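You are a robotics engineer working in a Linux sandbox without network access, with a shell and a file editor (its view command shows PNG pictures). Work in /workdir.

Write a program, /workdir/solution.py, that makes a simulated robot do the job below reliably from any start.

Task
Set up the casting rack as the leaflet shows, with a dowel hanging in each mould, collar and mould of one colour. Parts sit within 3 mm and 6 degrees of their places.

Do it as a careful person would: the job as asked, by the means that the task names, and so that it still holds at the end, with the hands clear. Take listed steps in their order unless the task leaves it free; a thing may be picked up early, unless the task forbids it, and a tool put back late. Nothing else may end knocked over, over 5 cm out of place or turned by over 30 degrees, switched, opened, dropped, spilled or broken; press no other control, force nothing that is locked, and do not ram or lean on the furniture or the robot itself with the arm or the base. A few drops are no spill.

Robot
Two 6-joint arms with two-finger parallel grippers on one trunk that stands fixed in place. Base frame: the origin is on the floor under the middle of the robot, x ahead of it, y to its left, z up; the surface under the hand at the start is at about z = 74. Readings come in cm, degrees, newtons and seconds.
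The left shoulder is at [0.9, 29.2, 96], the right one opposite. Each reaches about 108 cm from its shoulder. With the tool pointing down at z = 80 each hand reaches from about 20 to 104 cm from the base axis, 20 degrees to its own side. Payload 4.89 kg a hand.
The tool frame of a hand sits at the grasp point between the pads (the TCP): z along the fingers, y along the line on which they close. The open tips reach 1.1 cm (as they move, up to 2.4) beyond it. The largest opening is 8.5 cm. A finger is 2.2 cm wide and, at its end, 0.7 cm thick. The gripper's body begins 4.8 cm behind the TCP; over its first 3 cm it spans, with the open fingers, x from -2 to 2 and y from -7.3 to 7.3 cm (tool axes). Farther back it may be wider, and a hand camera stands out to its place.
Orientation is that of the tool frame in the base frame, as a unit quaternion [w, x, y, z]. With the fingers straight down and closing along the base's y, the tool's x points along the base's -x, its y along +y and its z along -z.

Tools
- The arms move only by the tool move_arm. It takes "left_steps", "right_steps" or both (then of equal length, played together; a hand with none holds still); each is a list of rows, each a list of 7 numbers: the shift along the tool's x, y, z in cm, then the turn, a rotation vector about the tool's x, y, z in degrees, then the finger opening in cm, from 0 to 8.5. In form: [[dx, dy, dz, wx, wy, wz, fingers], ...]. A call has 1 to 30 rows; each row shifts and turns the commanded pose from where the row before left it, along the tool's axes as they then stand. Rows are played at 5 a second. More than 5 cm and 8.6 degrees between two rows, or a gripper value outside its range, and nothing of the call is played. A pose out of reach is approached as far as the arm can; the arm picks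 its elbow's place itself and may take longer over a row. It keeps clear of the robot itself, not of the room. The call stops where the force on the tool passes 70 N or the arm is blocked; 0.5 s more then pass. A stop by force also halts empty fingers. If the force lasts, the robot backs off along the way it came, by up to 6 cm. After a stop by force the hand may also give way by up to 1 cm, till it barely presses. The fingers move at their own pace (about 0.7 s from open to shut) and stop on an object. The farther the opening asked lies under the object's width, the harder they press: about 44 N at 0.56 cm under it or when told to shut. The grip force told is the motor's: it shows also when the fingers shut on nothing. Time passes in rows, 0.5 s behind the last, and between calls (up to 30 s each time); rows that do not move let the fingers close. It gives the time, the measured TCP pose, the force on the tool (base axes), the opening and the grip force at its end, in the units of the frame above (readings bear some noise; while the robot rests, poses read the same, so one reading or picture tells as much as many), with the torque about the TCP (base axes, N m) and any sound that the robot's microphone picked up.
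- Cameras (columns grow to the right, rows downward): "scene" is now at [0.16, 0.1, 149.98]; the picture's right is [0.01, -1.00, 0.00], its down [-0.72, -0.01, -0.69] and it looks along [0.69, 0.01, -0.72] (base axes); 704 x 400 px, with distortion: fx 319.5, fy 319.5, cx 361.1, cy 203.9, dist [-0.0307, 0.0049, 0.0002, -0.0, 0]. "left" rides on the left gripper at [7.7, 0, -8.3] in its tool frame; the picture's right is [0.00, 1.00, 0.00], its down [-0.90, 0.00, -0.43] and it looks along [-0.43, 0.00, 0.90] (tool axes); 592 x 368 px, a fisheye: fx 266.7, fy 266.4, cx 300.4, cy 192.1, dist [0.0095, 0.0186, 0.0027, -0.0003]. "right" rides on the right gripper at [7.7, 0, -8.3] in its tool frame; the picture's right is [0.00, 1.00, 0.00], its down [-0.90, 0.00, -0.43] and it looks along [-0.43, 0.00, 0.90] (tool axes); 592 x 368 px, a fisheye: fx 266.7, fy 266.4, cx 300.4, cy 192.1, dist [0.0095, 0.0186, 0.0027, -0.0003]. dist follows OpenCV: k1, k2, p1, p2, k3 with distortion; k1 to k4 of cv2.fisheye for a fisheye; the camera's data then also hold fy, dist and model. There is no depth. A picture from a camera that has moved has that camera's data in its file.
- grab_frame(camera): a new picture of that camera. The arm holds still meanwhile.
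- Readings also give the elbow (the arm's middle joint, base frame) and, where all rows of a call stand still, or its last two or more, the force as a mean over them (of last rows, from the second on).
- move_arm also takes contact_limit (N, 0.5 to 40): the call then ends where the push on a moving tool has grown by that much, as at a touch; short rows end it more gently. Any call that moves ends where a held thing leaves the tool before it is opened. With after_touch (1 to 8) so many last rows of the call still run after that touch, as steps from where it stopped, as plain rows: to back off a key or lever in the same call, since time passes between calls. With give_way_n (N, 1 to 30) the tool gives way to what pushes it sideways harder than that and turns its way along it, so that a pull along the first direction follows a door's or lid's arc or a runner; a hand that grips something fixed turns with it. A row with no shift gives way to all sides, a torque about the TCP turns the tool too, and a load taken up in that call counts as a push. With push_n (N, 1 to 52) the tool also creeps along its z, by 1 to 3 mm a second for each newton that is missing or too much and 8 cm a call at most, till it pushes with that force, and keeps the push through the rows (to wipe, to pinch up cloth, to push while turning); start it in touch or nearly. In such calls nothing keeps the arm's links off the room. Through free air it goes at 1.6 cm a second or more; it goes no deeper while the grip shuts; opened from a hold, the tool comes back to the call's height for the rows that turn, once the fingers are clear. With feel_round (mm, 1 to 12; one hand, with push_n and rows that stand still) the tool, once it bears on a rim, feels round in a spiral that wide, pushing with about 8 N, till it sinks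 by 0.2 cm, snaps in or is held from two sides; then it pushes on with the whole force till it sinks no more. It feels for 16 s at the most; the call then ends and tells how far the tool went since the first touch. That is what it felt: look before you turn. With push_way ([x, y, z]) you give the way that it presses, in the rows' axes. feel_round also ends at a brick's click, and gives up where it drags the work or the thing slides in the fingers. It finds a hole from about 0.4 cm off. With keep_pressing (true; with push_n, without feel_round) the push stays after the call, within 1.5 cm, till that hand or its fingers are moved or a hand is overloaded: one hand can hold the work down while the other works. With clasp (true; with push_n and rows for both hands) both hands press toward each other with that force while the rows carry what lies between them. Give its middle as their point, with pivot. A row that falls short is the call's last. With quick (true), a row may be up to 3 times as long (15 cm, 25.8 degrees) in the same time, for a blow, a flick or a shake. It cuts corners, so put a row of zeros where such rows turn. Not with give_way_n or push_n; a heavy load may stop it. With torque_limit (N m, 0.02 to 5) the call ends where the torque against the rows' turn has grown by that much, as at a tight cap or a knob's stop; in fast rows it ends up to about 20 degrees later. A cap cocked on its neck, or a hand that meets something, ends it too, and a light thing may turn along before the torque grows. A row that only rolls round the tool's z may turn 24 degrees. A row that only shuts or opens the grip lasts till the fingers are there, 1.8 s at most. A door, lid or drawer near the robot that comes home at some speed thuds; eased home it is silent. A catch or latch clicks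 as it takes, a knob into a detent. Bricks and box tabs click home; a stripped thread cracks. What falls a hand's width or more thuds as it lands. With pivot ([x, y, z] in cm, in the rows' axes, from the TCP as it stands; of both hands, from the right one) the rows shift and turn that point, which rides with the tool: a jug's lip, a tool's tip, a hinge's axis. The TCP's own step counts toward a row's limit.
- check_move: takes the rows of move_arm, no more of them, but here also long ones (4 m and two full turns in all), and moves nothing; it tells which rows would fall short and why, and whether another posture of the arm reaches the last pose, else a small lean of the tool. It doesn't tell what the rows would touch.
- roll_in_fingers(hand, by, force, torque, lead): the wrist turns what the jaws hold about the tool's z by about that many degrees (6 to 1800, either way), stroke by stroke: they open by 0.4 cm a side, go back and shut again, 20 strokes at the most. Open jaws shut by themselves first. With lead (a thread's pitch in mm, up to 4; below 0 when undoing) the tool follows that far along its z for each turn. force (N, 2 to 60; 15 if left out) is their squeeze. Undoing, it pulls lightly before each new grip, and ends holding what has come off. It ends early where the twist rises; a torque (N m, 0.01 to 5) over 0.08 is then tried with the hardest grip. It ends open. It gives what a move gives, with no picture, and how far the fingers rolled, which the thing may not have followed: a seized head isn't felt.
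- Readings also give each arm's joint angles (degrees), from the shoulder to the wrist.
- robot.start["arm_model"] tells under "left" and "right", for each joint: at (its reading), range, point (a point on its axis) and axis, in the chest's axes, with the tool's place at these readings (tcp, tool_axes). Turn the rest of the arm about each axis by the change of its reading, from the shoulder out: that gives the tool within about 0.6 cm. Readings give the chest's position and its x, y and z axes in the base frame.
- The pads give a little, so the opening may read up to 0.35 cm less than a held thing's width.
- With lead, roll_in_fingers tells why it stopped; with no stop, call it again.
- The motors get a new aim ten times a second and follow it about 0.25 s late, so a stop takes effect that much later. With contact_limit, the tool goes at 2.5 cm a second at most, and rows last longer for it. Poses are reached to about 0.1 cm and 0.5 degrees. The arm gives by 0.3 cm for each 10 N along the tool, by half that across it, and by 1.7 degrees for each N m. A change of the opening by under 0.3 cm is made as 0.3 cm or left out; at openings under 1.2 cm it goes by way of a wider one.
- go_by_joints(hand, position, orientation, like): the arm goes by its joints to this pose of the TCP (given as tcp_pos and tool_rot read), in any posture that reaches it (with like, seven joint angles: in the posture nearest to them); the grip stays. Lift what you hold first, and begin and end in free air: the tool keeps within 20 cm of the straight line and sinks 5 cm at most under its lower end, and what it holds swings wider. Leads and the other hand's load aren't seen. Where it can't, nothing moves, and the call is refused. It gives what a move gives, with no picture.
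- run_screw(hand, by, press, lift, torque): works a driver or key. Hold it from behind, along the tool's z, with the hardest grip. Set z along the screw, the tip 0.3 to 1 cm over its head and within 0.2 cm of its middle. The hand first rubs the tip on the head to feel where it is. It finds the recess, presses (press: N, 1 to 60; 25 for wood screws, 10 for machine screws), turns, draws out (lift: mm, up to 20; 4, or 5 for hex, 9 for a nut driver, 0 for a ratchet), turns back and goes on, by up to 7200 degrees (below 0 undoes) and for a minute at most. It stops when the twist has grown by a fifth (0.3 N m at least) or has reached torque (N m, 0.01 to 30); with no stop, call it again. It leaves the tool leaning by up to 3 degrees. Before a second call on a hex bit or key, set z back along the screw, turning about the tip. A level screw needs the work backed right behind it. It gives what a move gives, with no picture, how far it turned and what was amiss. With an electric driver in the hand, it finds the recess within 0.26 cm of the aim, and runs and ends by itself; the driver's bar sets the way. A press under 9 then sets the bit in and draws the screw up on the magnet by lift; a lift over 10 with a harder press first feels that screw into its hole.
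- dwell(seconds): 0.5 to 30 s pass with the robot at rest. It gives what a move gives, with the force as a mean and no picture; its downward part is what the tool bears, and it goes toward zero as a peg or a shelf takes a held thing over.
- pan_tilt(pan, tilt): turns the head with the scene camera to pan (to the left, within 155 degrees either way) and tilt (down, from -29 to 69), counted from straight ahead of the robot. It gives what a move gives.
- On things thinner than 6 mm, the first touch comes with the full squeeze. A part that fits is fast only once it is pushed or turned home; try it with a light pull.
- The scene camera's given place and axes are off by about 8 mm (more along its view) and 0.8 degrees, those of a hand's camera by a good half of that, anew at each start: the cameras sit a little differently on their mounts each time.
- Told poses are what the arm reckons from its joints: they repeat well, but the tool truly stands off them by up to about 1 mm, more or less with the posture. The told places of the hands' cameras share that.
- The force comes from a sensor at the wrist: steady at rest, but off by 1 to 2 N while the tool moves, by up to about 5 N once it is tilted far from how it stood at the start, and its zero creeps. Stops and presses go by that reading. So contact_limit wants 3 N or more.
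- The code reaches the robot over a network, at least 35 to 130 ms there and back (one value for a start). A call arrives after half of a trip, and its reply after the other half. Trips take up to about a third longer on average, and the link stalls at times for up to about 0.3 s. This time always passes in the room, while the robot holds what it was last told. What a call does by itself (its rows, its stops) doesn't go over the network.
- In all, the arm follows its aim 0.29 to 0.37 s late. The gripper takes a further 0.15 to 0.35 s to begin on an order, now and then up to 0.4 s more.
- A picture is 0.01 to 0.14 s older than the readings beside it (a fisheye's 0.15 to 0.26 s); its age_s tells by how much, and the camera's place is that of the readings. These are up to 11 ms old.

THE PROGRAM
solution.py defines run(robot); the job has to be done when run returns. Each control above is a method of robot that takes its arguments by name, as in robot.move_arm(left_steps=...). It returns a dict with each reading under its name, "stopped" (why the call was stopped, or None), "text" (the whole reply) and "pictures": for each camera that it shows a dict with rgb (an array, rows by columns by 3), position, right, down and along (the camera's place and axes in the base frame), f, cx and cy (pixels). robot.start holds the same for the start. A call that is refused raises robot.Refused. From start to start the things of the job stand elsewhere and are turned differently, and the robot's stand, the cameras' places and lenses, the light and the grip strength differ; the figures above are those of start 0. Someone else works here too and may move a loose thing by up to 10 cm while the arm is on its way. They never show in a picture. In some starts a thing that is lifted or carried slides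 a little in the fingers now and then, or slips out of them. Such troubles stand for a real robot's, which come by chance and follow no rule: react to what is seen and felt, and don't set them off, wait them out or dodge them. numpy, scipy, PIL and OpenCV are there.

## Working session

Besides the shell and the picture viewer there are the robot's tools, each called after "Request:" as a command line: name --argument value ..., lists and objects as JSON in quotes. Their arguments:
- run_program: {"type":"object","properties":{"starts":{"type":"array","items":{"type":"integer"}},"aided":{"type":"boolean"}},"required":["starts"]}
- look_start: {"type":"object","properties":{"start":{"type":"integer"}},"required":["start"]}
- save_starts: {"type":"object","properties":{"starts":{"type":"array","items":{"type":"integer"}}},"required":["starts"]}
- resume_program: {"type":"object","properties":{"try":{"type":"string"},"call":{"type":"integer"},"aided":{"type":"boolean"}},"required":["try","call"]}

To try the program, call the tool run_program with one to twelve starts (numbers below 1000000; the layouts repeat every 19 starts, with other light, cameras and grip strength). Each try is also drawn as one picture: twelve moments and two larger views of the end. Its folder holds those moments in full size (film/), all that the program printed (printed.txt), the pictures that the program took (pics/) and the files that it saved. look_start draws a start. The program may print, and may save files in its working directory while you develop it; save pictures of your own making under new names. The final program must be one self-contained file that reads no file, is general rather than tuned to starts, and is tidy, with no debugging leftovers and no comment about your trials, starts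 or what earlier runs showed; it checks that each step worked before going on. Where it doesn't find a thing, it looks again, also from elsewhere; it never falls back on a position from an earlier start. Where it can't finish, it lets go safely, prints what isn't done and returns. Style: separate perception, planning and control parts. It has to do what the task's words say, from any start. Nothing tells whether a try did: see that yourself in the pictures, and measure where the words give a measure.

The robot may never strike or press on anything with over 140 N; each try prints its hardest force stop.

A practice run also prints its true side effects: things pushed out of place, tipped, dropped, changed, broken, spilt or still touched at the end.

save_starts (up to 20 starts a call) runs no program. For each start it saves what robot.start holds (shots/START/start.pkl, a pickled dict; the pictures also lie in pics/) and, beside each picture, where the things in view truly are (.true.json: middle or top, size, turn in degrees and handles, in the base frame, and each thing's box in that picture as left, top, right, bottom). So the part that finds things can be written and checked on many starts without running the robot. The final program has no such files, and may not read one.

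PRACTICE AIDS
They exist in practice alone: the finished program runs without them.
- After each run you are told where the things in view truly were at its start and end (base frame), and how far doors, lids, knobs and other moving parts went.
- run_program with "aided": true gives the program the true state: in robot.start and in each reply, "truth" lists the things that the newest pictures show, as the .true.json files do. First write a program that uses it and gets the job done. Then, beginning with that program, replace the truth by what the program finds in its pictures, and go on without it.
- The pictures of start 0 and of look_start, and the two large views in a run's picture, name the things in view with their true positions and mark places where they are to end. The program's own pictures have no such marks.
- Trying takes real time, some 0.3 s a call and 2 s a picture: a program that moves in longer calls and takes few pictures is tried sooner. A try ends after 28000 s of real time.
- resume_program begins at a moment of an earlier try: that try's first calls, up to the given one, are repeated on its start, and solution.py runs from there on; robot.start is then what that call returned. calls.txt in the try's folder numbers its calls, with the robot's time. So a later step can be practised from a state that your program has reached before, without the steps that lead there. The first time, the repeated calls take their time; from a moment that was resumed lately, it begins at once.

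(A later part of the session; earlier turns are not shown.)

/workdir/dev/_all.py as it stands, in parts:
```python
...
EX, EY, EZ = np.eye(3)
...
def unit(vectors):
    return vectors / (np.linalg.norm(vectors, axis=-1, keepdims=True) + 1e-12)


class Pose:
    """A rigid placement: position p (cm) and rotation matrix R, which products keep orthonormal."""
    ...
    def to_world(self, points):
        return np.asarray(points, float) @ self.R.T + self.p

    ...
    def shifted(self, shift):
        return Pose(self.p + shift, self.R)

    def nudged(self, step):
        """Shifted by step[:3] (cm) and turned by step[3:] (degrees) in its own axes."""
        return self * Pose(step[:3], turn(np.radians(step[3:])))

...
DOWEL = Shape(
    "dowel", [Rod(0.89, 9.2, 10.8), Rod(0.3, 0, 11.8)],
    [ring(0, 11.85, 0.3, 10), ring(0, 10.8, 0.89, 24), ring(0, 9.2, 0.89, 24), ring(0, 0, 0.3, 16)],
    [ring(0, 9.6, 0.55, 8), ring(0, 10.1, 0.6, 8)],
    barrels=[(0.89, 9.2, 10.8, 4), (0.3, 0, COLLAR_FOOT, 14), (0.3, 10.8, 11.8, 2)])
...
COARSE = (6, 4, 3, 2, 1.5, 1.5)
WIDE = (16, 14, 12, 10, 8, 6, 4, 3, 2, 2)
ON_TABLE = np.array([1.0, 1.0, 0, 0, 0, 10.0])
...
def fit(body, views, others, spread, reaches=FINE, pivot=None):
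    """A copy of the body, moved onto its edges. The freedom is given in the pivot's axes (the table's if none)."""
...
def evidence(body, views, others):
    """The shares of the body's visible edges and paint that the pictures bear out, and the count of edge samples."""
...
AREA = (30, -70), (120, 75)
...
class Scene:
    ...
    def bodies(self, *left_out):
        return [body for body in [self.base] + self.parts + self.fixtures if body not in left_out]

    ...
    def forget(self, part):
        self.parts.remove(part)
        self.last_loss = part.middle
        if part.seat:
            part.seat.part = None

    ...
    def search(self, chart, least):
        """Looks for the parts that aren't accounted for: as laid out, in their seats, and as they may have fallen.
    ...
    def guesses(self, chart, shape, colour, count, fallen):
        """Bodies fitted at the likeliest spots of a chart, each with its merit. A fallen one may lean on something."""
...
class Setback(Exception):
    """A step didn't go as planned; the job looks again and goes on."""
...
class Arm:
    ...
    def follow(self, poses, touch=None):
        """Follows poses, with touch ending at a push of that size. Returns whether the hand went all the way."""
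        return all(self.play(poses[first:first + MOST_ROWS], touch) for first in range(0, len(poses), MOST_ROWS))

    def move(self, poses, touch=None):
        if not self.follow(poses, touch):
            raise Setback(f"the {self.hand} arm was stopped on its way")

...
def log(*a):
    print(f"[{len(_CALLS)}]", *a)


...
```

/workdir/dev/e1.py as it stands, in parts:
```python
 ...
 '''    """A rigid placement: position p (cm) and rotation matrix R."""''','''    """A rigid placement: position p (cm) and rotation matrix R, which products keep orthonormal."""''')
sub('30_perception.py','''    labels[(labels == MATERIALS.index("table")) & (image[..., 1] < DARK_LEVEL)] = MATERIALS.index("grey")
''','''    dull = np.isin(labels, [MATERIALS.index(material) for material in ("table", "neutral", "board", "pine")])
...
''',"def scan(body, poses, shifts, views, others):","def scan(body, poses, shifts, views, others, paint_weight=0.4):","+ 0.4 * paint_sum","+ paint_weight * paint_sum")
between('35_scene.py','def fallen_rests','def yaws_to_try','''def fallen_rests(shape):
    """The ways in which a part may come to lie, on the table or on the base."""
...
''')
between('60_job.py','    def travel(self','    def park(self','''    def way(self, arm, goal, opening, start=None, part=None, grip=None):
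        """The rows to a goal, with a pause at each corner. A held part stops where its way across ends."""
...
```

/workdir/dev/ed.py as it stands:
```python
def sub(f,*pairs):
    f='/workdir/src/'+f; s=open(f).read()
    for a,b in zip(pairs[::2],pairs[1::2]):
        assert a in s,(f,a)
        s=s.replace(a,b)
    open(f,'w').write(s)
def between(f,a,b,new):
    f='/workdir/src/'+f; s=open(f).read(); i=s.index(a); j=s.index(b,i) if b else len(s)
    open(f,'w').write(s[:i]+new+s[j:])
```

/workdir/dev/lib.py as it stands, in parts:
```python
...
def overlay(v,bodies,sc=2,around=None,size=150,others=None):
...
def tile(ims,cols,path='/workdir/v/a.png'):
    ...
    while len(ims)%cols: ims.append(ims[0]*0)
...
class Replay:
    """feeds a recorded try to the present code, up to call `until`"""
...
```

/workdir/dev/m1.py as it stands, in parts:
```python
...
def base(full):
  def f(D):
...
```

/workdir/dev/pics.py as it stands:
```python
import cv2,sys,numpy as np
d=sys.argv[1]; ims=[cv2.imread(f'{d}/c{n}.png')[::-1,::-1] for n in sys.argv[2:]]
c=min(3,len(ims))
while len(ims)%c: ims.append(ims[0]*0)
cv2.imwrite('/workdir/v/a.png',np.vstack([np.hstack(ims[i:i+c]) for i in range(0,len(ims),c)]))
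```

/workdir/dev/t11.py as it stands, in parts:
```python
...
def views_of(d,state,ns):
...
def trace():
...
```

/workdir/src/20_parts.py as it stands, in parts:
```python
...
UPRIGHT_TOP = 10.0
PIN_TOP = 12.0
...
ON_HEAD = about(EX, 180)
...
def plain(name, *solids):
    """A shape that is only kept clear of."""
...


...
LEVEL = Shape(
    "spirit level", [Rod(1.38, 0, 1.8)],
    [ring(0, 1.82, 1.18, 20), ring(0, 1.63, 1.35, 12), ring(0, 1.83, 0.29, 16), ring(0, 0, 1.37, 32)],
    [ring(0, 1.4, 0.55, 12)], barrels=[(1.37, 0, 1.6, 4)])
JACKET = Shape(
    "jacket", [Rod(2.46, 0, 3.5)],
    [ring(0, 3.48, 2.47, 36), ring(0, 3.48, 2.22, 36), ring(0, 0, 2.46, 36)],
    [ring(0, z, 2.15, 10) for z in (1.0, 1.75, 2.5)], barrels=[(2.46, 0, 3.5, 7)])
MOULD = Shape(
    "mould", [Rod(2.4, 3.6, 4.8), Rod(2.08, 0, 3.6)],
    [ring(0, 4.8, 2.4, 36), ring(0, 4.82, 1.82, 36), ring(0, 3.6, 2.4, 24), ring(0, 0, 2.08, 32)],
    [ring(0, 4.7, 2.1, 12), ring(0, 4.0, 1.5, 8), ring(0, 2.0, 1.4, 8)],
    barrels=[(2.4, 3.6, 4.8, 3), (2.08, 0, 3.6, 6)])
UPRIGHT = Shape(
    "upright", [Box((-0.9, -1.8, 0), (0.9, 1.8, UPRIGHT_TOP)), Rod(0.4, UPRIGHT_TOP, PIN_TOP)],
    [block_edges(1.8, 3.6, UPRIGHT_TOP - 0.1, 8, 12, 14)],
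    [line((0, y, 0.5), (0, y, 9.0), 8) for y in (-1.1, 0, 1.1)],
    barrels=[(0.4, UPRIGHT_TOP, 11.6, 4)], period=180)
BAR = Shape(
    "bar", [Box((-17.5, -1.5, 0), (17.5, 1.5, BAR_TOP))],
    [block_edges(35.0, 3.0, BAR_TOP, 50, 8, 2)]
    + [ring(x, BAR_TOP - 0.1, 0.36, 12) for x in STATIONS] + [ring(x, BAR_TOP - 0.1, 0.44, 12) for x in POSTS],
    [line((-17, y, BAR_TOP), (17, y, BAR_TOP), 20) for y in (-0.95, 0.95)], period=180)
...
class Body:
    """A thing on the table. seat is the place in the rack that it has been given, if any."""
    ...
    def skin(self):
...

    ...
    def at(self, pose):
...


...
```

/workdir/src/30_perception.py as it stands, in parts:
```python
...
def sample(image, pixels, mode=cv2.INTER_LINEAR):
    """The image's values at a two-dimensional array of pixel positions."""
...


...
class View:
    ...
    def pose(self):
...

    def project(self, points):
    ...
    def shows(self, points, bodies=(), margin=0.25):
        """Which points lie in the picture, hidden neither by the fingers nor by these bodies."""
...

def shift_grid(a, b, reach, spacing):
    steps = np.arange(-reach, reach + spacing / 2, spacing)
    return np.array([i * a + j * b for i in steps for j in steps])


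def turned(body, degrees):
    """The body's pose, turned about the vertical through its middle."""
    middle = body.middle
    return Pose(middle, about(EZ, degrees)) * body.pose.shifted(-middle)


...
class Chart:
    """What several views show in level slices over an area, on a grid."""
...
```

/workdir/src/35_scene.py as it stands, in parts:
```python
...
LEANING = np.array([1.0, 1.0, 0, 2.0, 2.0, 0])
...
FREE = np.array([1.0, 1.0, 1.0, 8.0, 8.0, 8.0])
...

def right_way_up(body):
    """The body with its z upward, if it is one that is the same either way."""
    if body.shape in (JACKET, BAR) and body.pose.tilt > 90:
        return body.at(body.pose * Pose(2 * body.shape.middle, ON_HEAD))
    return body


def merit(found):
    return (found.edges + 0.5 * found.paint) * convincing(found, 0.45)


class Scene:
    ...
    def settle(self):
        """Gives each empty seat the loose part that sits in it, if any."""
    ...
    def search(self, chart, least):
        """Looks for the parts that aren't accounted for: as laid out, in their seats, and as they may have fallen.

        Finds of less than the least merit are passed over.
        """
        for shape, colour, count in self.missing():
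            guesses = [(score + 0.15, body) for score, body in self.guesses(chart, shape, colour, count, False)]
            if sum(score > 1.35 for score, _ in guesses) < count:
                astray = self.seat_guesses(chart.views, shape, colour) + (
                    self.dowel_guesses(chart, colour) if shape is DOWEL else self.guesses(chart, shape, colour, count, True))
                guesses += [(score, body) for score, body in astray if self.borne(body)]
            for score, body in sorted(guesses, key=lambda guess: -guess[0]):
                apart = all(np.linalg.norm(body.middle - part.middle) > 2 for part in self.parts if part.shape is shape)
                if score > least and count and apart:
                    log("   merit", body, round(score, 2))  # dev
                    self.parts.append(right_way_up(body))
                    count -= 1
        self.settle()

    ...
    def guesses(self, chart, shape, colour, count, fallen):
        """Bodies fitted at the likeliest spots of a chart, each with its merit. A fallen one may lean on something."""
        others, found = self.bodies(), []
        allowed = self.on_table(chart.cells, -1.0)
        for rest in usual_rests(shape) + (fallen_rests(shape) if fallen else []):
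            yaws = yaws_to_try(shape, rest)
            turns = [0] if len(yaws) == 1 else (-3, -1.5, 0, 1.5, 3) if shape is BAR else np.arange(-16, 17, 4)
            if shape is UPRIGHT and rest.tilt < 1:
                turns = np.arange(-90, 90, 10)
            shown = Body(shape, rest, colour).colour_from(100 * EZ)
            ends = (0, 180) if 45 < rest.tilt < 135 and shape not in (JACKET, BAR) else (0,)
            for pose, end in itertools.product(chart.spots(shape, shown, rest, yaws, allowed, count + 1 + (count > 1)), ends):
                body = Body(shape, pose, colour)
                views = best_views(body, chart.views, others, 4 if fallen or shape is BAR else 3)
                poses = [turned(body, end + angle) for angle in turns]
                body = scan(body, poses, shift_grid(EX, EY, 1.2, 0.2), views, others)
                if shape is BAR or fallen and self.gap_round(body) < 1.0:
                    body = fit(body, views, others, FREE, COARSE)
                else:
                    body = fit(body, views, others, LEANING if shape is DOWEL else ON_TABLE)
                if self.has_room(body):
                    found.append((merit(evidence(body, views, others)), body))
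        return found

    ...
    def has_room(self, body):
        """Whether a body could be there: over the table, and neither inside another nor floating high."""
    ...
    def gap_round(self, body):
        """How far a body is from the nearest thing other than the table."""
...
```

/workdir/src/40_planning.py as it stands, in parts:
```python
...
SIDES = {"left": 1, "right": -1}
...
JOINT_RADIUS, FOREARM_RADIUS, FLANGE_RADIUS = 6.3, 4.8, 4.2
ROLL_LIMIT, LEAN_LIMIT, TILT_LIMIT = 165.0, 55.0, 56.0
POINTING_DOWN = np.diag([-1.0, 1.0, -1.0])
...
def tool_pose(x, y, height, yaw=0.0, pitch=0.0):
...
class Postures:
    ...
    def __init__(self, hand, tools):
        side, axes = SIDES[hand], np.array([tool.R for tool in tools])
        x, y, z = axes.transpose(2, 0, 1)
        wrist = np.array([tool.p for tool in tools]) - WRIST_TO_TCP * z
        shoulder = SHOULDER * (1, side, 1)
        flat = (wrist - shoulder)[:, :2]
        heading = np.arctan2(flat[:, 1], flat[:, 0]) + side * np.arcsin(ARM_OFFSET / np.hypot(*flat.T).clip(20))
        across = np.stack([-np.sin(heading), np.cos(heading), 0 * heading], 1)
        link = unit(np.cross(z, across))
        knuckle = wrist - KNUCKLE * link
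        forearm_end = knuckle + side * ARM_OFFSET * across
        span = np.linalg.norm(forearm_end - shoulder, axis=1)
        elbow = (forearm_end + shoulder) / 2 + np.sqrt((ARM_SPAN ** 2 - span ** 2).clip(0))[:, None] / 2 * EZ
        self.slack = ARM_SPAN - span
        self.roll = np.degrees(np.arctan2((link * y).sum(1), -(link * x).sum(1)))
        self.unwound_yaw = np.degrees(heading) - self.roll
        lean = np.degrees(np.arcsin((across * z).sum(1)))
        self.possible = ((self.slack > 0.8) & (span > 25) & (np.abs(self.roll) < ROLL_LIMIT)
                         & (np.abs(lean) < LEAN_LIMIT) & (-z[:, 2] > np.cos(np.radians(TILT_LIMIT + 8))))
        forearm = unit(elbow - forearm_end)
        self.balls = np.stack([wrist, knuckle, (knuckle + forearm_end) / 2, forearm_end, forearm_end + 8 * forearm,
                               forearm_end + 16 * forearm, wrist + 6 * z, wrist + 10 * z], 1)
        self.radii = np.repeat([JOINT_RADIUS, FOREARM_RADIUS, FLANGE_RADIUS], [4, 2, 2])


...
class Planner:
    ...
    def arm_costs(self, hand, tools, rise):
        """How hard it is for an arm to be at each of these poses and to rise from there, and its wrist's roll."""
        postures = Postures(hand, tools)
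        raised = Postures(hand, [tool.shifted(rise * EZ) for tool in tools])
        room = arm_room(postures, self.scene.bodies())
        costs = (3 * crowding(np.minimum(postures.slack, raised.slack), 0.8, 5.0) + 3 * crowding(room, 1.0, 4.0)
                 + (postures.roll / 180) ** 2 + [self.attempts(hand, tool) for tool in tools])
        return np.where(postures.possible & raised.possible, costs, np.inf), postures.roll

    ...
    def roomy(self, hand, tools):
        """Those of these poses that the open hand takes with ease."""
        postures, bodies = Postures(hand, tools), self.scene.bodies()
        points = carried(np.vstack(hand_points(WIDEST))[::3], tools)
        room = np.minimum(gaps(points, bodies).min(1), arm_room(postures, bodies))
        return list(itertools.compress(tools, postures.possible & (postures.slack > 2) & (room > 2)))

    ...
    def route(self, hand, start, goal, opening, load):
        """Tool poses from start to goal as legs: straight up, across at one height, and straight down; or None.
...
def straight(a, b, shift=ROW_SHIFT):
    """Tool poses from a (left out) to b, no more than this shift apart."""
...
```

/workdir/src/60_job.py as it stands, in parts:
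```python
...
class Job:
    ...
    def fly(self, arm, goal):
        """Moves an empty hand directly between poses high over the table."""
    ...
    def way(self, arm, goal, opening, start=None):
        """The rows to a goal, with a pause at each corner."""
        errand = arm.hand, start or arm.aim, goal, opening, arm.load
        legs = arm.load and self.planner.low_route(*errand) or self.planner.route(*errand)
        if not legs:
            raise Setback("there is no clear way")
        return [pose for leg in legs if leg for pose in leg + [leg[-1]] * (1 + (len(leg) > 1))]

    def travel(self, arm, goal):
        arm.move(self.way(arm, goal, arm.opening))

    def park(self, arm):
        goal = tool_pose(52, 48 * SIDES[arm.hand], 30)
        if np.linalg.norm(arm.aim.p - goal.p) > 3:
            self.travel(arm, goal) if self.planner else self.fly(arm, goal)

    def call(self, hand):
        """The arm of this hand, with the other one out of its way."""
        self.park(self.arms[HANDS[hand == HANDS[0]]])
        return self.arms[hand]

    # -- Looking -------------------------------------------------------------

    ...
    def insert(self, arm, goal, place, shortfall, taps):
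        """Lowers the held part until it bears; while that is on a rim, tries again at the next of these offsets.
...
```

```bash
cd /workdir; python3 - <<'E'
import sys; sys.path.insert(0,'dev')
from ed import *
sub('30_perception.py','''    """The body's pose, turned about the vertical through its middle."""
    middle = body.middle
''','''    """The body's pose, turned about the vertical through the middle of its bulk."""
    middle = body.skin.mean(0)
''')
sub('20_parts.py',"barrels=[(0.4, UPRIGHT_TOP, 11.6, 4)]","barrels=[(0.4, UPRIGHT_TOP, 11.6, 6)]")
sub('40_planning.py',"""        self.possible = ((self.slack > 0.8) & (span > 25) & (np.abs(self.roll) < ROLL_LIMIT)
                         & (np.abs(lean) < LEAN_LIMIT) & (-z[:, 2] > np.cos(np.radians(TILT_LIMIT + 8))))
""","""        excess = np.max([np.abs(self.roll) - ROLL_LIMIT, np.abs(lean) - LEAN_LIMIT,
                         np.degrees(np.arccos(-z[:, 2].clip(-1, 1))) - TILT_LIMIT - 8], axis=0)
        self.possible = (self.slack > 0.3) & (span > 25) & (excess < LEEWAY)
        self.easy = self.possible & (self.slack > 0.8) & (excess < 0)
""",
"ROLL_LIMIT, LEAN_LIMIT, TILT_LIMIT = 165.0, 55.0, 56.0","ROLL_LIMIT, LEAN_LIMIT, TILT_LIMIT, LEEWAY = 165.0, 55.0, 56.0, 12.0",
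"np.where(postures.possible & raised.possible, costs","np.where(postures.easy & raised.easy, costs",
"itertools.compress(tools, postures.possible &","itertools.compress(tools, postures.easy &")
between('60_job.py','    def travel(self','    def call(self','''    def park(self, arm):
        """Takes an empty hand aside; where no clear way is known, by way of rising over everything."""
        goal = tool_pose(52, 48 * SIDES[arm.hand], 30)
        if np.linalg.norm(arm.aim.p - goal.p) < 3:
            return
        if self.planner and self.planner.route(arm.hand, arm.aim, goal, arm.opening, arm.load):
            return arm.move(self.way(arm, goal, arm.opening))
        arm.follow(straight(arm.aim, arm.aim.shifted(max(0.0, goal.p[2] - 4 - arm.aim.p[2]) * EZ)))
        self.fly(arm, goal)

''')
sub('60_job.py','''        if not legs:
            raise Setback("there is no clear way")
''','''        if not legs:
            if not arm.load:
                self.park(arm)
            raise Setback("there is no clear way")
''')
E
cat > dev/t26.py <<'E'
from t11 import *
d='runs/027_start27'; trace()
for ns in ([14,16,18],[41,43,45],[124,126,128]):
    R=Replay(d); ns=[i+1 for i,c in enumerate(R.calls) if c[0]=='grab_frame' and ns[0]-3<=i+1<=ns[-1]][-3:]
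    sc,vs=views_of(d,'st/27_state123.gz',ns); print(ns)
    p=min([p for p in sc.parts if p.shape is UPRIGHT],key=lambda p:p.pose.p[0]); sc.forget(p)
    sc.search(Chart(vs,*AREA),1.0); p=sc.parts[-1]; print(p,p.middle.round(1),p.pose.R[:,2].round(2))
E
python3 dev/t26.py
```

```text
[14, 16, 18]
   guesses upright [100.8  34.3  80. ] 0 [ 0.79  0.5  42.  ] 1.04 True
   guesses upright [100.6  34.2  80.1] 1 [ 0.88  0.5  78.  ] 1.13 True
   guesses upright [83.6 15.2 75.7] 81 [  0.72   0.99 283.  ] 1.22 True
   guesses upright [83.6 15.2 75.7] 81 [  0.72   0.99 283.  ] 1.22 True
   guesses upright [85.7 14.3 75.5] 89 [  0.54   0.99 274.  ] 1.03 True
   guesses upright [104.7  36.8  75.6] 91 [ 0.58  0.5  67.  ] 0.83 True
   guesses upright [85.8 14.5 76.2] 89 [  0.62   0.99 316.  ] 1.12 True
   guesses upright [83.8 15.2 76.2] 90 [  0.65   0.99 288.  ] 1.15 True
   guesses upright [83.8 15.2 76.2] 90 [  0.65   0.99 288.  ] 1.15 True
   guesses upright [84.  15.2 77.1] 95 [  0.52   0.9  330.  ] 0.97 True
   guesses upright [104.6  36.7  76.3] 87 [ 0.58  0.5  74.  ] 0.83 True
   guesses upright [82.  15.8 78.2] 93 [  0.46   0.91 281.  ] 0.91 True
   guesses upright [83.8 14.6 78.2] 88 [  0.46   0.92 305.  ] 0.92 True
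   guesses upright [97.7 33.4 82.2] 0 [  0.49   0.98 124.  ] 0.98 False
[0]    merit upright 1.22
upright [83.6 15.2 75.7] [-0.93  0.33  0.15]
[41, 43, 45]
   guesses upright [ 77.  -27.4  80. ] 0 [ 0.7   0.86 51.  ] 1.13 True
   seat_guesses upright [ 76.  -13.7  80.7] 1 [ 0.9   0.96 28.  ] 1.38 True
   seat_guesses upright [ 76.  -13.6  80.8] 2 [ 0.92  0.96 36.  ] 1.4 True
   seat_guesses upright [ 76.  -13.5  80.9] 3 [ 0.92  0.96 33.  ] 1.4 True
   guesses upright [ 77.  -27.4  80. ] 0 [ 0.7   0.86 51.  ] 1.13 True
   guesses upright [68.  31.  74.9] 90 [  0.79   0.99 288.  ] 1.29 True
   guesses upright [70.1 31.  74.9] 90 [  0.82   0.99 316.  ] 1.32 True
   guesses upright [70.1 31.  74.9] 90 [  0.82   0.99 316.  ] 1.32 True
   guesses upright [68.6 31.  74.9] 90 [  0.58   0.99 302.  ] 1.07 True
   guesses upright [68.  31.6 75.8] 90 [  0.51   0.99 309.  ] 1.01 True
   guesses upright [69.5 31.6 75.8] 90 [  0.5    0.98 307.  ] 0.99 True
   guesses upright [70.2 31.9 75.8] 90 [  0.5    0.99 307.  ] 1.0 True
   guesses upright [68.4 31.8 75.8] 90 [  0.46   0.97 303.  ] 0.94 True
   guesses upright [68.  31.3 77.1] 90 [  0.51   0.83 305.  ] 0.93 False
   guesses upright [70.  31.3 77.1] 90 [  0.53   0.8  317.  ] 0.93 False
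   guesses upright [68.  31.3 77.1] 90 [  0.51   0.83 305.  ] 0.93 False
   guesses upright [67.9 32.  78. ] 90 [  0.46   0.72 305.  ] 0.82 False
   guesses upright [68.7 31.4 78. ] 90 [  0.45   0.84 307.  ] 0.88 False
   guesses upright [ 77.9 -27.3  78. ] 90 [  0.65   0.98 110.  ] 1.14 False
   guesses upright [ 78.1 -29.2  78. ] 90 [ 0.7   0.98 97.  ] 1.19 False
   guesses upright [ 76.6 -12.5  82.5] 5 [ 0.6   0.81 49.  ] 1.0 True
   guesses upright [ 76.1 -15.6  82.3] 0 [ 0.86  0.97 32.  ] 1.34 True
[0]    merit upright 1.4
upright [ 76.  -13.6  80.8] [-0.01  0.03  1.  ]
[124, 126, 128]
   guesses upright [ 80.5 -22.   80. ] 0 [ 0.51  0.98 77.  ] 1.0 True
   seat_guesses upright [ 76.3 -13.8  80.6] 0 [ 0.78  0.92 66.  ] 1.24 True
   seat_guesses upright [ 76.2 -13.6  80.6] 1 [ 0.77  0.92 66.  ] 1.23 True
   seat_guesses upright [ 76.3 -13.8  82.5] 26 [  0.58   0.98 104.  ] 1.07 True
   guesses upright [ 81.2 -22.8  80.3] 4 [ 0.55  0.98 80.  ] 1.04 True
   guesses upright [71.4 29.4 74.9] 90 [  0.82   0.99 327.  ] 1.32 True
   guesses upright [69.8 29.7 74.9] 90 [  0.49   0.99 320.  ] 0.99 True
   guesses upright [69.3 29.8 74.9] 90 [  0.76   0.99 320.  ] 1.25 True
   guesses upright [71.4 29.4 74.9] 90 [  0.82   0.99 327.  ] 1.32 True
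   guesses upright [68.4 29.6 75.8] 90 [  0.45   0.99 319.  ] 0.95 True
   guesses upright [69.6 28.6 77.1] 90 [  0.49   0.84 327.  ] 0.91 False
   guesses upright [67.6 29.  77.1] 90 [  0.53   0.88 320.  ] 0.97 False
   guesses upright [69.6 28.6 77.1] 90 [  0.49   0.84 327.  ] 0.91 False
   guesses upright [ 76.5 -16.   78.4] 93 [  0.6    0.98 110.  ] 1.09 True
   guesses upright [ 77.4 -16.9  79. ] 85 [  0.53   0.98 100.  ] 1.02 True
   guesses upright [ 78.8 -19.6  78.2] 95 [ 0.6   0.98 94.  ] 1.09 True
   guesses upright [ 77.9 -16.7  82.1] 1 [ 0.6   0.94 68.  ] 1.07 True
[0]    merit upright 1.32
upright [71.4 29.4 74.9] [ 0.98 -0.2   0.  ]
```

```bash
cd /workdir; cat > dev/t26.py <<'E'
from t11 import *
d='runs/027_start27'
ns=[41,43,45]
sc,vs=views_of(d,'st/27_state123.gz',ns)
for p in [p for p in sc.parts if p.shape is UPRIGHT]: sc.forget(p)
g=sorted([x for x in sc.guesses(Chart(vs,*AREA),UPRIGHT,'walnut',1,True) if x[1].middle[1]>25],key=lambda x:-x[0]); ims=[]
for s,b in (g[0],[x for x in g if x[1].pose.R[0,2]<-.5][0]):
    print(s,b.middle,[np.round(evidence(b,[v],sc.bodies()),2) for v in vs])
    ims+=[overlay(v,[b],sc=3,around=b.middle,size=190,others=sc.bodies()) for v in vs]
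tile(ims,3)
E
rm v/a.png; python3 dev/t26.py
```

```text
1.3203385907534066 [70.14155996 30.95602997 74.9       ] [array([  0.84,   0.98, 110.  ]), array([  0.74,   0.98, 110.  ]), array([ 0.84,  0.98, 96.  ])]
1.2893242179631343 [68.01524955 30.99846958 74.9       ] [array([ 0.78,  0.98, 96.  ]), array([ 0.71,  0.98, 96.  ]), array([ 0.84,  0.98, 96.  ])]
```

View /workdir/v/a.png

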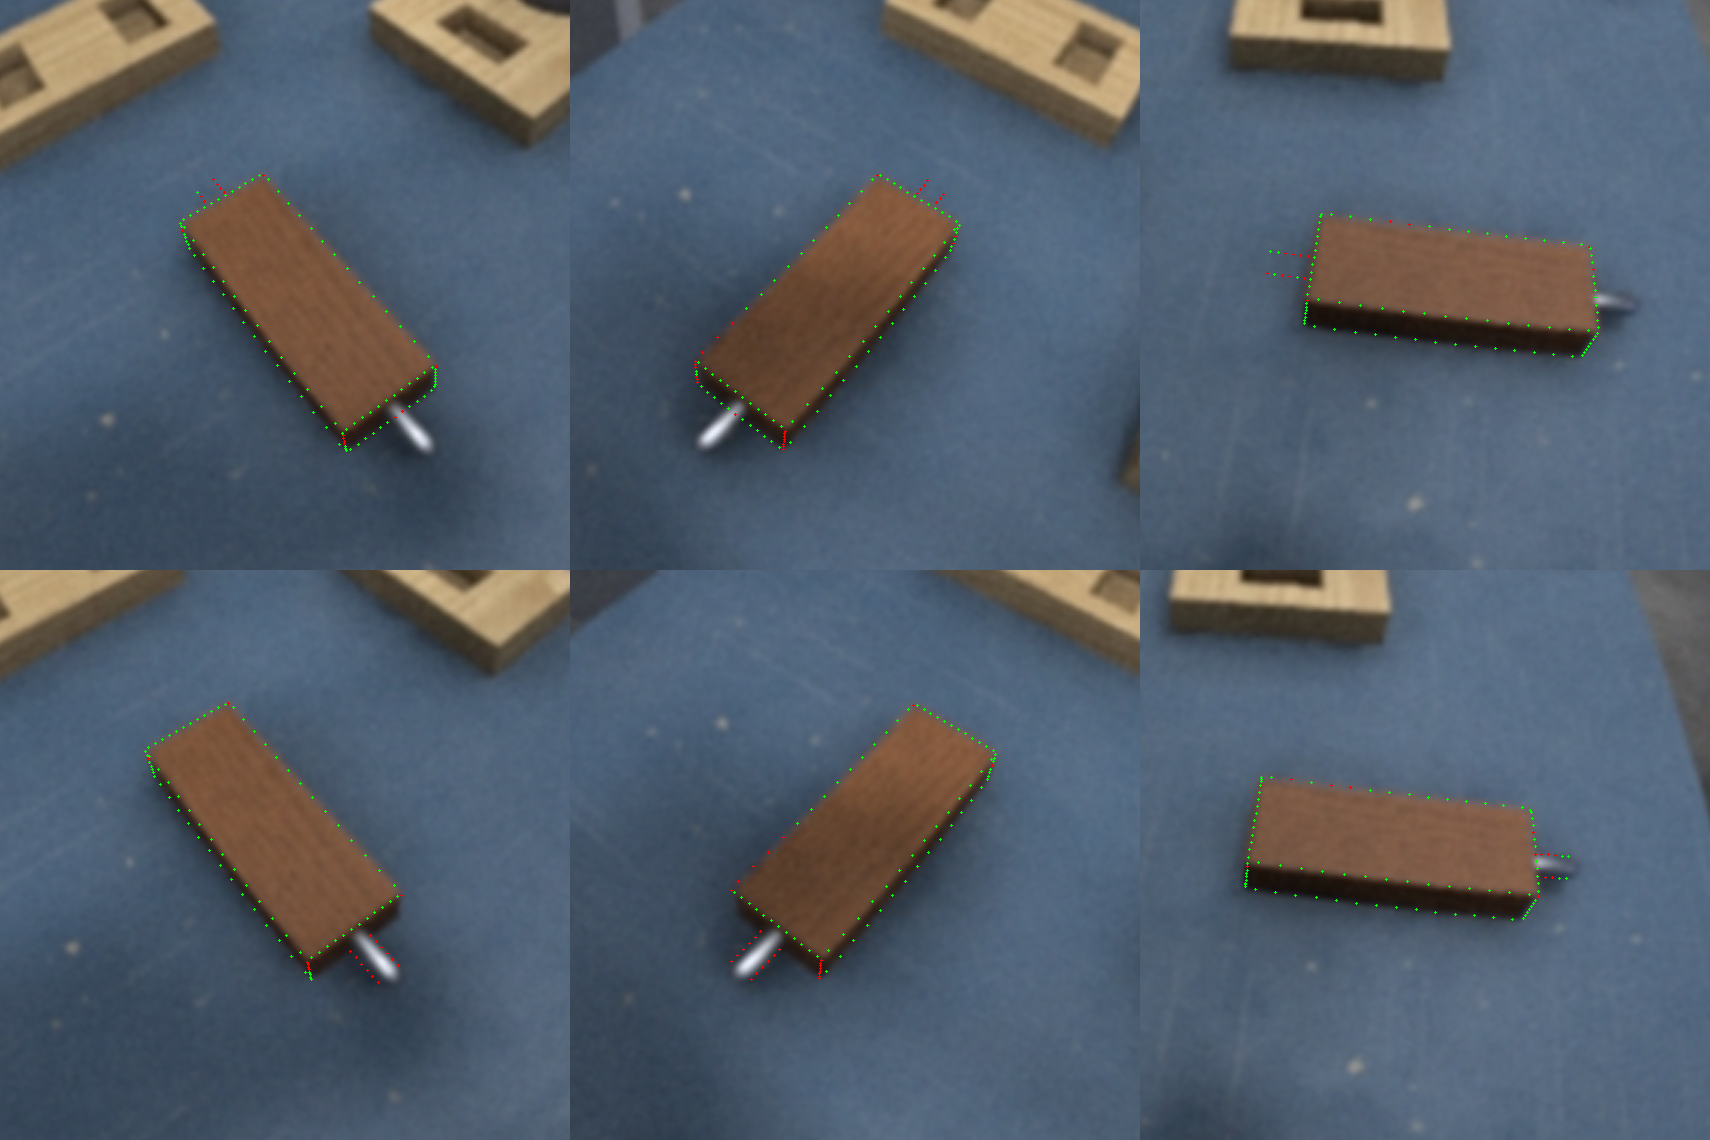

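```bash
cd /workdir; python3 - <<'E'
import sys; sys.path.insert(0,'dev')
from ed import *
sub('20_parts.py',"barrels=[(0.4, UPRIGHT_TOP, 11.6, 6)]","barrels=[(0.4, UPRIGHT_TOP, 11.6, 4)]")
sub('30_perception.py','''def shift_grid(a, b''','''def pin_glint(upright, views, others):
    """How much the place of an upright's pin stands out from what lies on both sides of it; steel has no clear edge."""
    axis = upright.pose.to_world(np.arange(UPRIGHT_TOP + 0.4, PIN_TOP - 0.2, 0.2)[:, None] * EZ)
    ridges = [np.zeros(3)]
    for view in views:
        shown = axis[view.shows(axis, others + [upright.at(upright.pose.nudged(np.r_[0, 0, -2, 0, 0, 0]))], 0.0)]
        if len(shown):
            aside = unit(np.cross(upright.pose.R[:, 2], view.pose.p - shown[0]))
            points = shown[:, None] + np.array([-0.7, 0.7, -0.2, 0, 0.2])[:, None] * aside
            blue = sample(view.image, view.project(points))[..., 2]
            sides, middle = blue[:, :2], blue[:, 2:]
            ridges.append(np.maximum(middle.max(1) - sides.max(1), sides.min(1) - middle.min(1)).clip(0))
    log("   glint", np.concatenate(ridges).mean().round(1), len(np.concatenate(ridges)))  # dev
    return np.concatenate(ridges).mean()


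def shift_grid(a, b''')
between('35_scene.py','def right_way_up','def merit','''def right_way_up(body, views, others):
    """The body, or its twin turned end for end where that is upward or, for a fallen upright, shows the pin."""
    if body.shape in (JACKET, BAR) and body.pose.tilt > 90:
        return body.at(body.pose * Pose(2 * body.shape.middle, ON_HEAD))
    if body.shape is UPRIGHT and not body.standing:
        twin = body.at(body.pose * Pose((0, 0, UPRIGHT_TOP - 0.1), ON_HEAD))
        return max(body, twin, key=lambda upright: pin_glint(upright, views, others))
    return body


''')
sub('35_scene.py','right_way_up(body))','right_way_up(body, chart.views, self.bodies()))','and shape not in (JACKET, BAR) else (0,)','and shape in (LEVEL, MOULD) else (0,)')
sub('30_perception.py',"""        shown = axis[view.shows(axis, others + [upright.at(upright.pose.nudged(np.r_[0, 0, -2, 0, 0, 0]))], 0.0)]
""","""        shown = axis[view.shows(axis, others + [block], 0.0)]
""","""    ridges = [np.zeros(3)]
""","""    block, ridges = Body(plain("block", UPRIGHT.solids[0]), upright.pose), [np.zeros(3)]
""")
E
cat > dev/t26.py <<'E'
from t11 import *
d='runs/027_start27'
for ns in ([14,16,18],[41,43,45],[124,126,128]):
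    sc,vs=views_of(d,'st/27_state123.gz',ns); print(ns)
    p,q=sorted([p for p in sc.parts if p.shape is UPRIGHT],key=lambda p:p.pose.p[0]); sc.forget(p)
    if ns[0]>20: q.pose=sc.base.pose*sc.steps[3][1].place; sc.settle()
    sc.search(Chart(vs,*AREA),1.0); p=sc.parts[-1]; print(p,p.middle.round(1),p.pose.R[:,2].round(2))
E
python3 dev/t26.py
```

```text
[14, 16, 18]
[0]    merit upright 1.23
[0]    glint 69.4 27
[0]    glint 1.6 7
upright [83.6 15.2 75.7] [-0.93  0.33  0.15]
[41, 43, 45]
[0]    merit upright 1.34
[0]    glint 0.9 23
[0]    glint 70.7 27
upright [68.  31.  74.9] [-1.    0.02 -0.  ]
[124, 126, 128]
[0]    merit upright 1.33
[0]    glint 0.5 18
[0]    glint 79.7 27
upright [69.3 29.8 74.9] [-0.98  0.2  -0.  ]
```

```bash
cd /workdir; sed -i 's/np.linalg.norm(body.middle - part.middle) > 2 for/np.linalg.norm(body.middle - part.middle) > 2.5 for/' src/35_scene.py; python3 build.py --dev "state='/workdir/st/27_state123.gz',drop=[('upright',0.5,1.0,25),('upright',0.5)],seats=2"
```

```text
2434 lines
```

Request:
resume_program --try "013_start27" --call 123

```text
start 27: the program ran to its end; ended at 693 s after 101 calls; force stops 0; side effects: none; picture: runs/028_start27/film.png
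truly, at the start (base frame, cm): casting rack base middle [75.3, -0.2, 75.1], turned -87.0 degrees; round spirit level middle [85.2, -4.2, 74.9], turned -143.0 degrees; mould jacket middle [61.2, 24.8, 75.7], turned 79.0 degrees; silicone mould middle [72.4, -27.8, 76.4], turned 169.0 degrees; collared dowel middle [86.6, -33.6, 80.4], turned 90.0 degrees; mould jacket middle [63.8, 36.4, 75.7], turned -178.0 degrees; silicone mould middle [70.2, -39.8, 76.4], turned 167.0 degrees; collared dowel middle [86.8, -37.6, 80.4], turned 90.0 degrees; mould jacket middle [73.4, 25.4, 75.7], turned 105.0 degrees; silicone mould middle [60.5, -38.0, 76.4], turned -111.0 degrees; collared dowel middle [86.7, -25.0, 80.4], turned 90.0 degrees; mould jacket middle [70.9, 41.3, 75.7], turned -169.0 degrees; silicone mould middle [98.3, -39.1, 76.4], turned -150.0 degrees; collared dowel middle [86.4, -29.2, 80.4], turned 90.0 degrees; rack upright middle [100.6, 34.2, 80.0], turned 157.0 degrees; rack upright middle [85.9, 22.5, 80.0], turned 3.0 degrees
truly, at the end (base frame, cm): casting rack base middle [75.3, -0.2, 75.1], turned -87.0 degrees; round spirit level middle [76.4, -18.2, 76.5], turned -158.0 degrees; mould jacket middle [75.4, -1.4, 77.0], turned 64.0 degrees; silicone mould middle [74.6, 12.1, 77.7], turned -161.0 degrees; collared dowel middle [86.6, -33.6, 80.4], turned 90.0 degrees; mould jacket middle [75.8, -8.2, 77.0], turned 150.0 degrees; silicone mould middle [75.1, 5.5, 77.7], turned -148.0 degrees; collared dowel middle [86.8, -37.6, 80.4], turned 90.0 degrees; mould jacket middle [74.6, 12.2, 77.0], turned 90.0 degrees; silicone mould middle [75.5, -1.4, 77.7], turned -81.0 degrees; collared dowel middle [86.7, -25.0, 80.4], turned 90.0 degrees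; mould jacket middle [75.0, 5.4, 77.0], turned 161.0 degrees; silicone mould middle [75.9, -8.2, 77.7], turned -135.0 degrees; collared dowel middle [86.4, -29.2, 80.4], turned 90.0 degrees; rack upright middle [76.1, -13.6, 80.7], turned -87.0 degrees; rack upright middle [74.3, 17.7, 80.7], turned -87.0 degrees
g again: the upright slipped out of the fingers.
[18]   find [('bar', array([59.8, -7.2, 74.7]), 4)] ['upright']
[26]   find [('bar', array([59.8, -7.2, 74.7]), 4)] ['upright']
[35]   find [('bar', array([59.8, -7.2, 74.7]), 4)] ['upright']
[42]   find [('bar', array([59.8, -7.2, 74.7]), 4)] ['upright']
[49]    merit upright 1.02
[49]    glint 7.0 95
[49]    glint 17.5 12
[49]   find [('upright', array([83.3, 10.8, 74.8]), 91)] []
[50] upright False left 2.9 3.6 [100.  34.  84. -15.  20.   0.] 0.0
[52]    seen [-0.19  0.06  0.  ] e0.95 p0.98 n108
[54]    seen [ 0.05 -0.01  0.  ] e0.97 p0.98 n88
[55]    grip 3.6 3.6 [ 0.1 -0.7 -0.2]
[57] DROP upright 0.5 [68.3 24.  81. ]
Looking again: the upright slipped out of the fingers.
[66]    merit upright 1.33
[66]    glint 3.2 21
[66]    glint 46.5 22
[66]   find [('upright', array([60.6, 17.9, 75.8]), 90)] []
[66] upright False left 6.5 1.8 [  58.   16.   77. -147.  -40.    0.] 0.0
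[68]    seen [ 0.04 -0.01  0.  ] e0.85 p0.98 n60
[70]    seen [ 0.01 -0.02  0.  ] e0.86 p0.98 n56
[71]    grip 1.8 1.79 [ 0.9 -1.2 -0.1]
[74]    scores [0.95 0.93 0.86 0.86]
[74]    held [-0.   -0.06  0.   -0.02 -0.03  0.01] e0.88 p0.98 n48
[74]    rack [ 0.04 -0.12  0.  ] -0.05 e0.96 p0.97 n113
[74]    error [0.04 0.2  0.17]
[75]    lowered 0 0 0.12 [ 1.3 -1.6 -0.1]
[77]    rack [0.   0.01 0.  ] -0.02 e0.95 p0.96 n56
[77]    verify [-0.02 -0.07  0.  ] e0.93 p0.98 n66
[77] upright [70. 29. 75.] left 3.2 3.6 [ 83.  11.  77. -37.   1.  -4.] 0.0
[79]    seen [-0.04  0.12  0.  ] e0.59 p0.98 n58
[81]    seen [ 0.3  -0.51  0.  ] e0.69 p0.98 n66
[83]    grip 3.6 3.6 [-0.1  0.3  0.8]
[85]    scores [0.62 0.66 0.65 0.96]
[85]    held [ 2.000e-02 -2.000e-02  7.100e-01  1.000e-02 -1.369e+01 -1.500e-01] e0.96 p0.98 n77
[85]    error [0.64 0.72 2.76]
[86]    lowered 0 0 0.99 [ 0.2 -0.7  0. ]
[88]    verify [0.27 0.23 0.  ] e0.89 p0.98 n88
Looking again: the upright had to be set down on the way.
[89] upright False left 5.3 3.6 [ 64.  35.  77. -42.  40.   0.] 0.34
[91]    seen [ 0.02 -0.03  0.  ] e0.86 p0.98 n88
[93]    seen [ 0.06 -0.03  0.  ] e0.84 p0.90 n85
[95]    grip 3.6 3.6 [ 0.7 -0.8 -0.3]
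[98]    scores [0.92 0.92 0.89 0.89]
[98]    held [-0.07  0.03 -0.    0.37  0.25 -0.07] e0.88 p0.98 n73
[98]    rack None None None
[98]    error [0.12 0.05 0.04]
[99]    lowered 0 0 0.07 [ 0.4 -0.2  5.9]
[101]    rack [-0.02  0.03  0.  ] 0.14 e0.90 p0.97 n27
[101]    verify [ 0.07 -0.05  0.  ] e0.77 p0.98 n72
Stopped: enough
real time 623 cpu 68 calls 101
```

```bash
cd /workdir; head -12 runs/028_start27/printed.txt; rm -f v/a.png; python3 dev/pics.py runs/028_start27 14 16 18 79 81 85 98 101
```

```text
[2] upright False left 1.4 3.6 [85. 22. 84.  3. 20.  0.] 0.0
[4]    seen [0.01 0.04 0.  ] e0.89 p0.98 n88
[6]    seen [0.04 0.03 0.  ] e0.94 p0.98 n87
[7]    grip 3.6 3.6 [ 0.5 -0.7  0.3]
[9] DROP upright 0.5 [86.2  6.9 82.6]
Looking again: the upright slipped out of the fingers.
[18]   find [('bar', array([59.8, -7.2, 74.7]), 4)] ['upright']
[26]   find [('bar', array([59.8, -7.2, 74.7]), 4)] ['upright']
[35]   find [('bar', array([59.8, -7.2, 74.7]), 4)] ['upright']
[42]   find [('bar', array([59.8, -7.2, 74.7]), 4)] ['upright']
[49]    merit upright 1.02
[49]    glint 7.0 95
```

View /workdir/v/a.png

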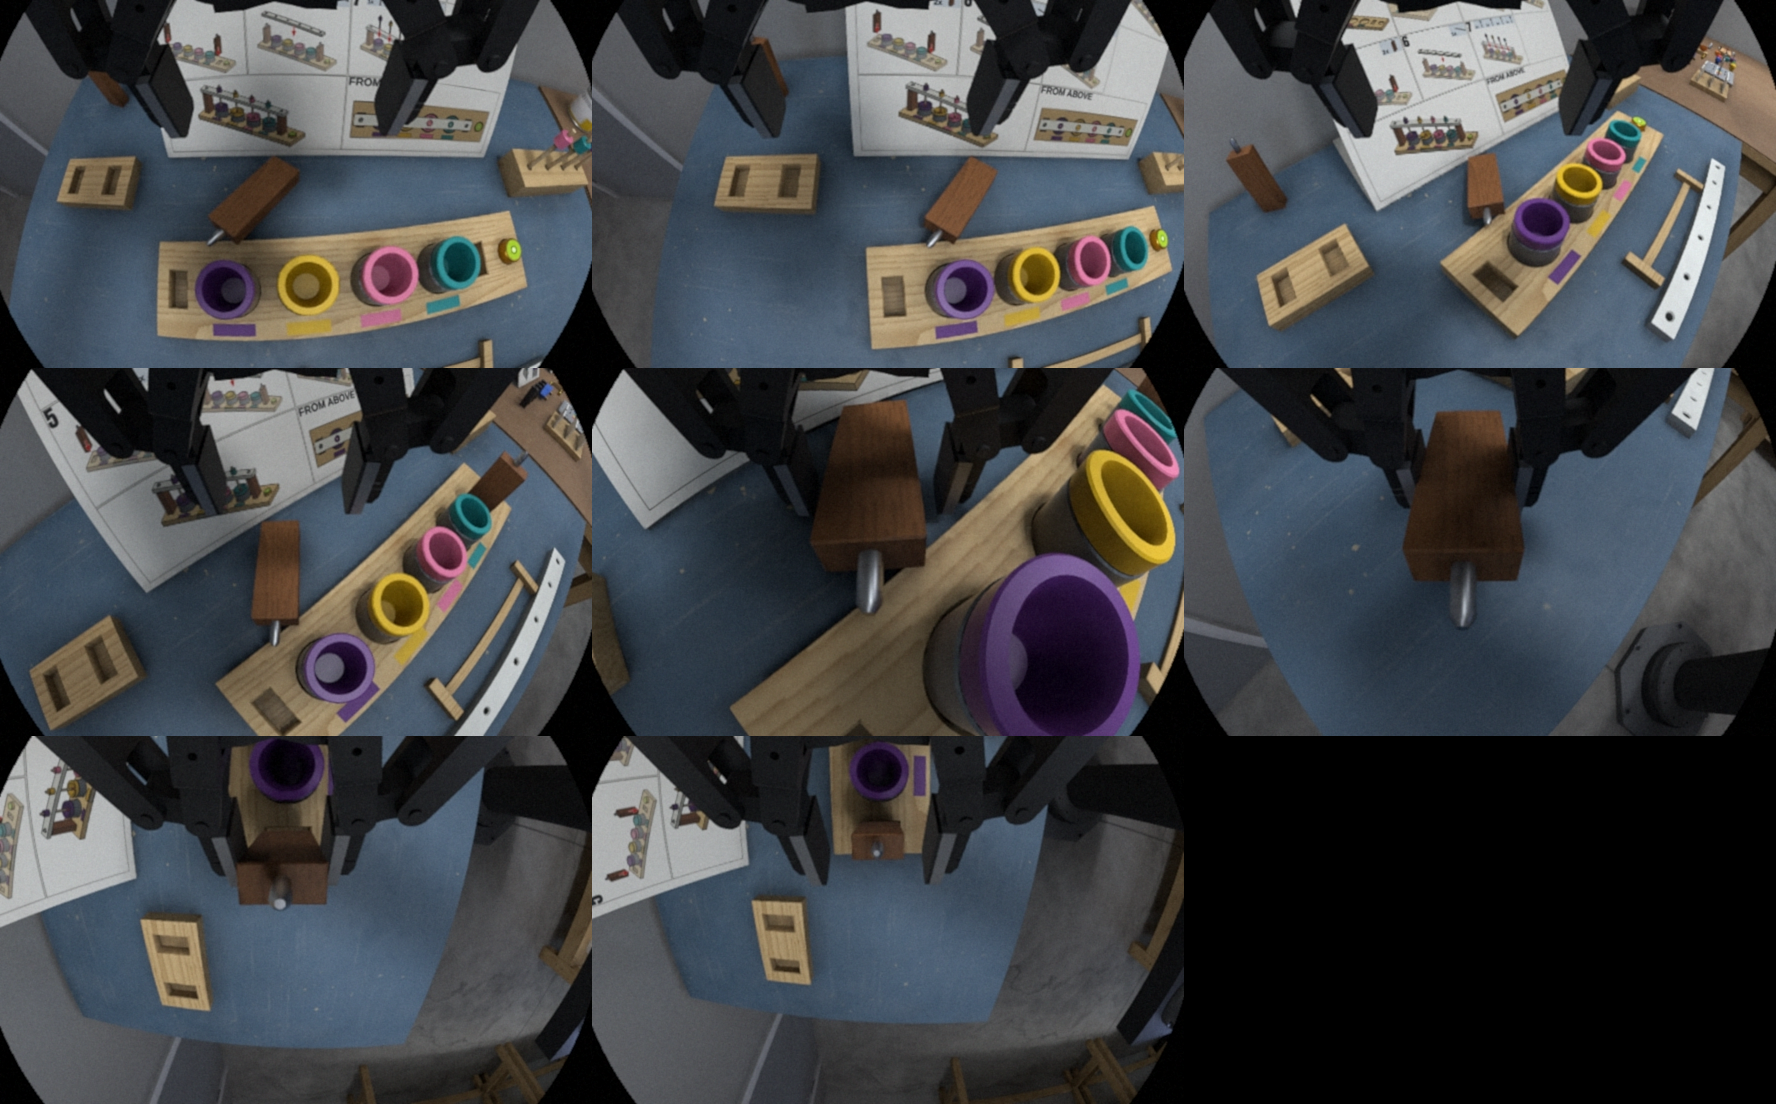

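```bash
cd /workdir; python3 - <<'E'
import sys; sys.path.insert(0,'dev')
from ed import *
sub('35_scene.py','''                if shape is BAR or fallen and self.gap_round(body) < 1.0:
                    body = fit(body, views, others, FREE, COARSE)
                else:
                    body = fit(body, views, others, LEANING if shape is DOWEL else ON_TABLE)
                if self.has_room(body):
                    found.append((merit(evidence(body, views, others)), body))
''','''                leaning = [COARSE, WIDE] if fallen and self.gap_round(body) < 2.0 else [COARSE] * (shape is BAR)
                fits = [fit(body, views, others, FREE, reaches) for reaches in leaning]
                for body in fits or [fit(body, views, others, LEANING if shape is DOWEL else ON_TABLE)]:
                    if self.has_room(body):
                        found.append((merit(evidence(body, views, others)), body))
''')
E
cat > dev/t26.py <<'E'
from t11 import *
d='runs/028_start27'; trace()
for ns in ([14,16,18],):
    sc,vs=views_of(d,'st/27_state123.gz',ns); print(ns)
    p,q=sorted([p for p in sc.parts if p.shape is UPRIGHT],key=lambda p:p.pose.p[0]); sc.forget(p); t=time.time()
    sc.search(Chart(vs,*AREA),1.0); p=sc.parts[-1]; print(p,p.middle.round(1),p.pose.R[:,2].round(2),time.time()-t)
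    tile([overlay(v,[p],sc=3,around=p.middle,size=190,others=sc.bodies()) for v in vs],3)
E
ALL=1 python3 dev/t26.py
```

```text
[14, 16, 18]
   guesses upright [82.  12.3 80. ] 0 [  0.43   0.9  298.  ] 0.0 True
   seat_guesses upright [74.2 17.9 80.7] 1 [5.00e-01 4.00e-02 2.22e+02] 0.0 True
   seat_guesses upright [74.2 17.8 81.4] 1 [4.80e-01 6.00e-02 2.06e+02] 0.0 True
   seat_guesses upright [74.3 17.7 81.9] 2 [4.8e-01 5.0e-02 2.1e+02] 0.0 True
   seat_guesses upright [ 76.  -13.1  81.2] 4 [4.7e-01 1.0e-02 9.5e+01] 0.0 True
   seat_guesses upright [ 76.1 -13.3  81.9] 5 [3.70e-01 1.00e-02 1.03e+02] 0.0 True
   seat_guesses upright [ 76.1 -13.7  82. ] 2 [4.50e-01 1.00e-02 1.02e+02] 0.0 True
   guesses upright [99.3 33.7 80.8] 4 [  0.74   0.97 119.  ] 1.23 True
   guesses upright [82.  12.3 79.7] 0 [  0.44   0.91 295.  ] 0.0 True
   guesses upright [82.  12.  79.8] 3 [  0.41   0.91 311.  ] 0.0 True
   guesses upright [85.   9.6 74.9] 88 [  0.59   0.97 257.  ] 1.07 True
   guesses upright [84.8  9.7 75.8] 100 [  0.76   0.99 291.  ] 1.26 True
   guesses upright [85.4 10.  75.5] 90 [  0.52   0.99 307.  ] 1.01 True
   guesses upright [82.8 10.5 75.9] 85 [  0.5    0.99 277.  ] 1.0 True
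   guesses upright [85.1  9.6 76.6] 91 [  0.63   0.99 290.  ] 1.13 True
   guesses upright [84.8  9.7 75.8] 100 [  0.76   0.99 291.  ] 1.26 True
   guesses upright [83.5  9.9 78.1] 93 [  0.47   0.95 296.  ] 0.95 True
   guesses upright [98.9 33.7 82. ] 4 [  0.62   0.98 109.  ] 1.11 True
   guesses upright [98.9 33.7 82. ] 4 [  0.62   0.98 109.  ] 1.11 True
   guesses upright [81.1 12.8 82.1] 2 [  0.49   0.79 303.  ] 0.88 True
   guesses upright [81.1 12.8 82.1] 2 [  0.45   0.8  304.  ] 0.85 True
[0]    merit upright 1.26
[0]    glint 4.7 16
[0]    glint 75.9 27
upright [83.2 11.  76.1] [-0.77  0.62  0.18] 7.384416103363037
```

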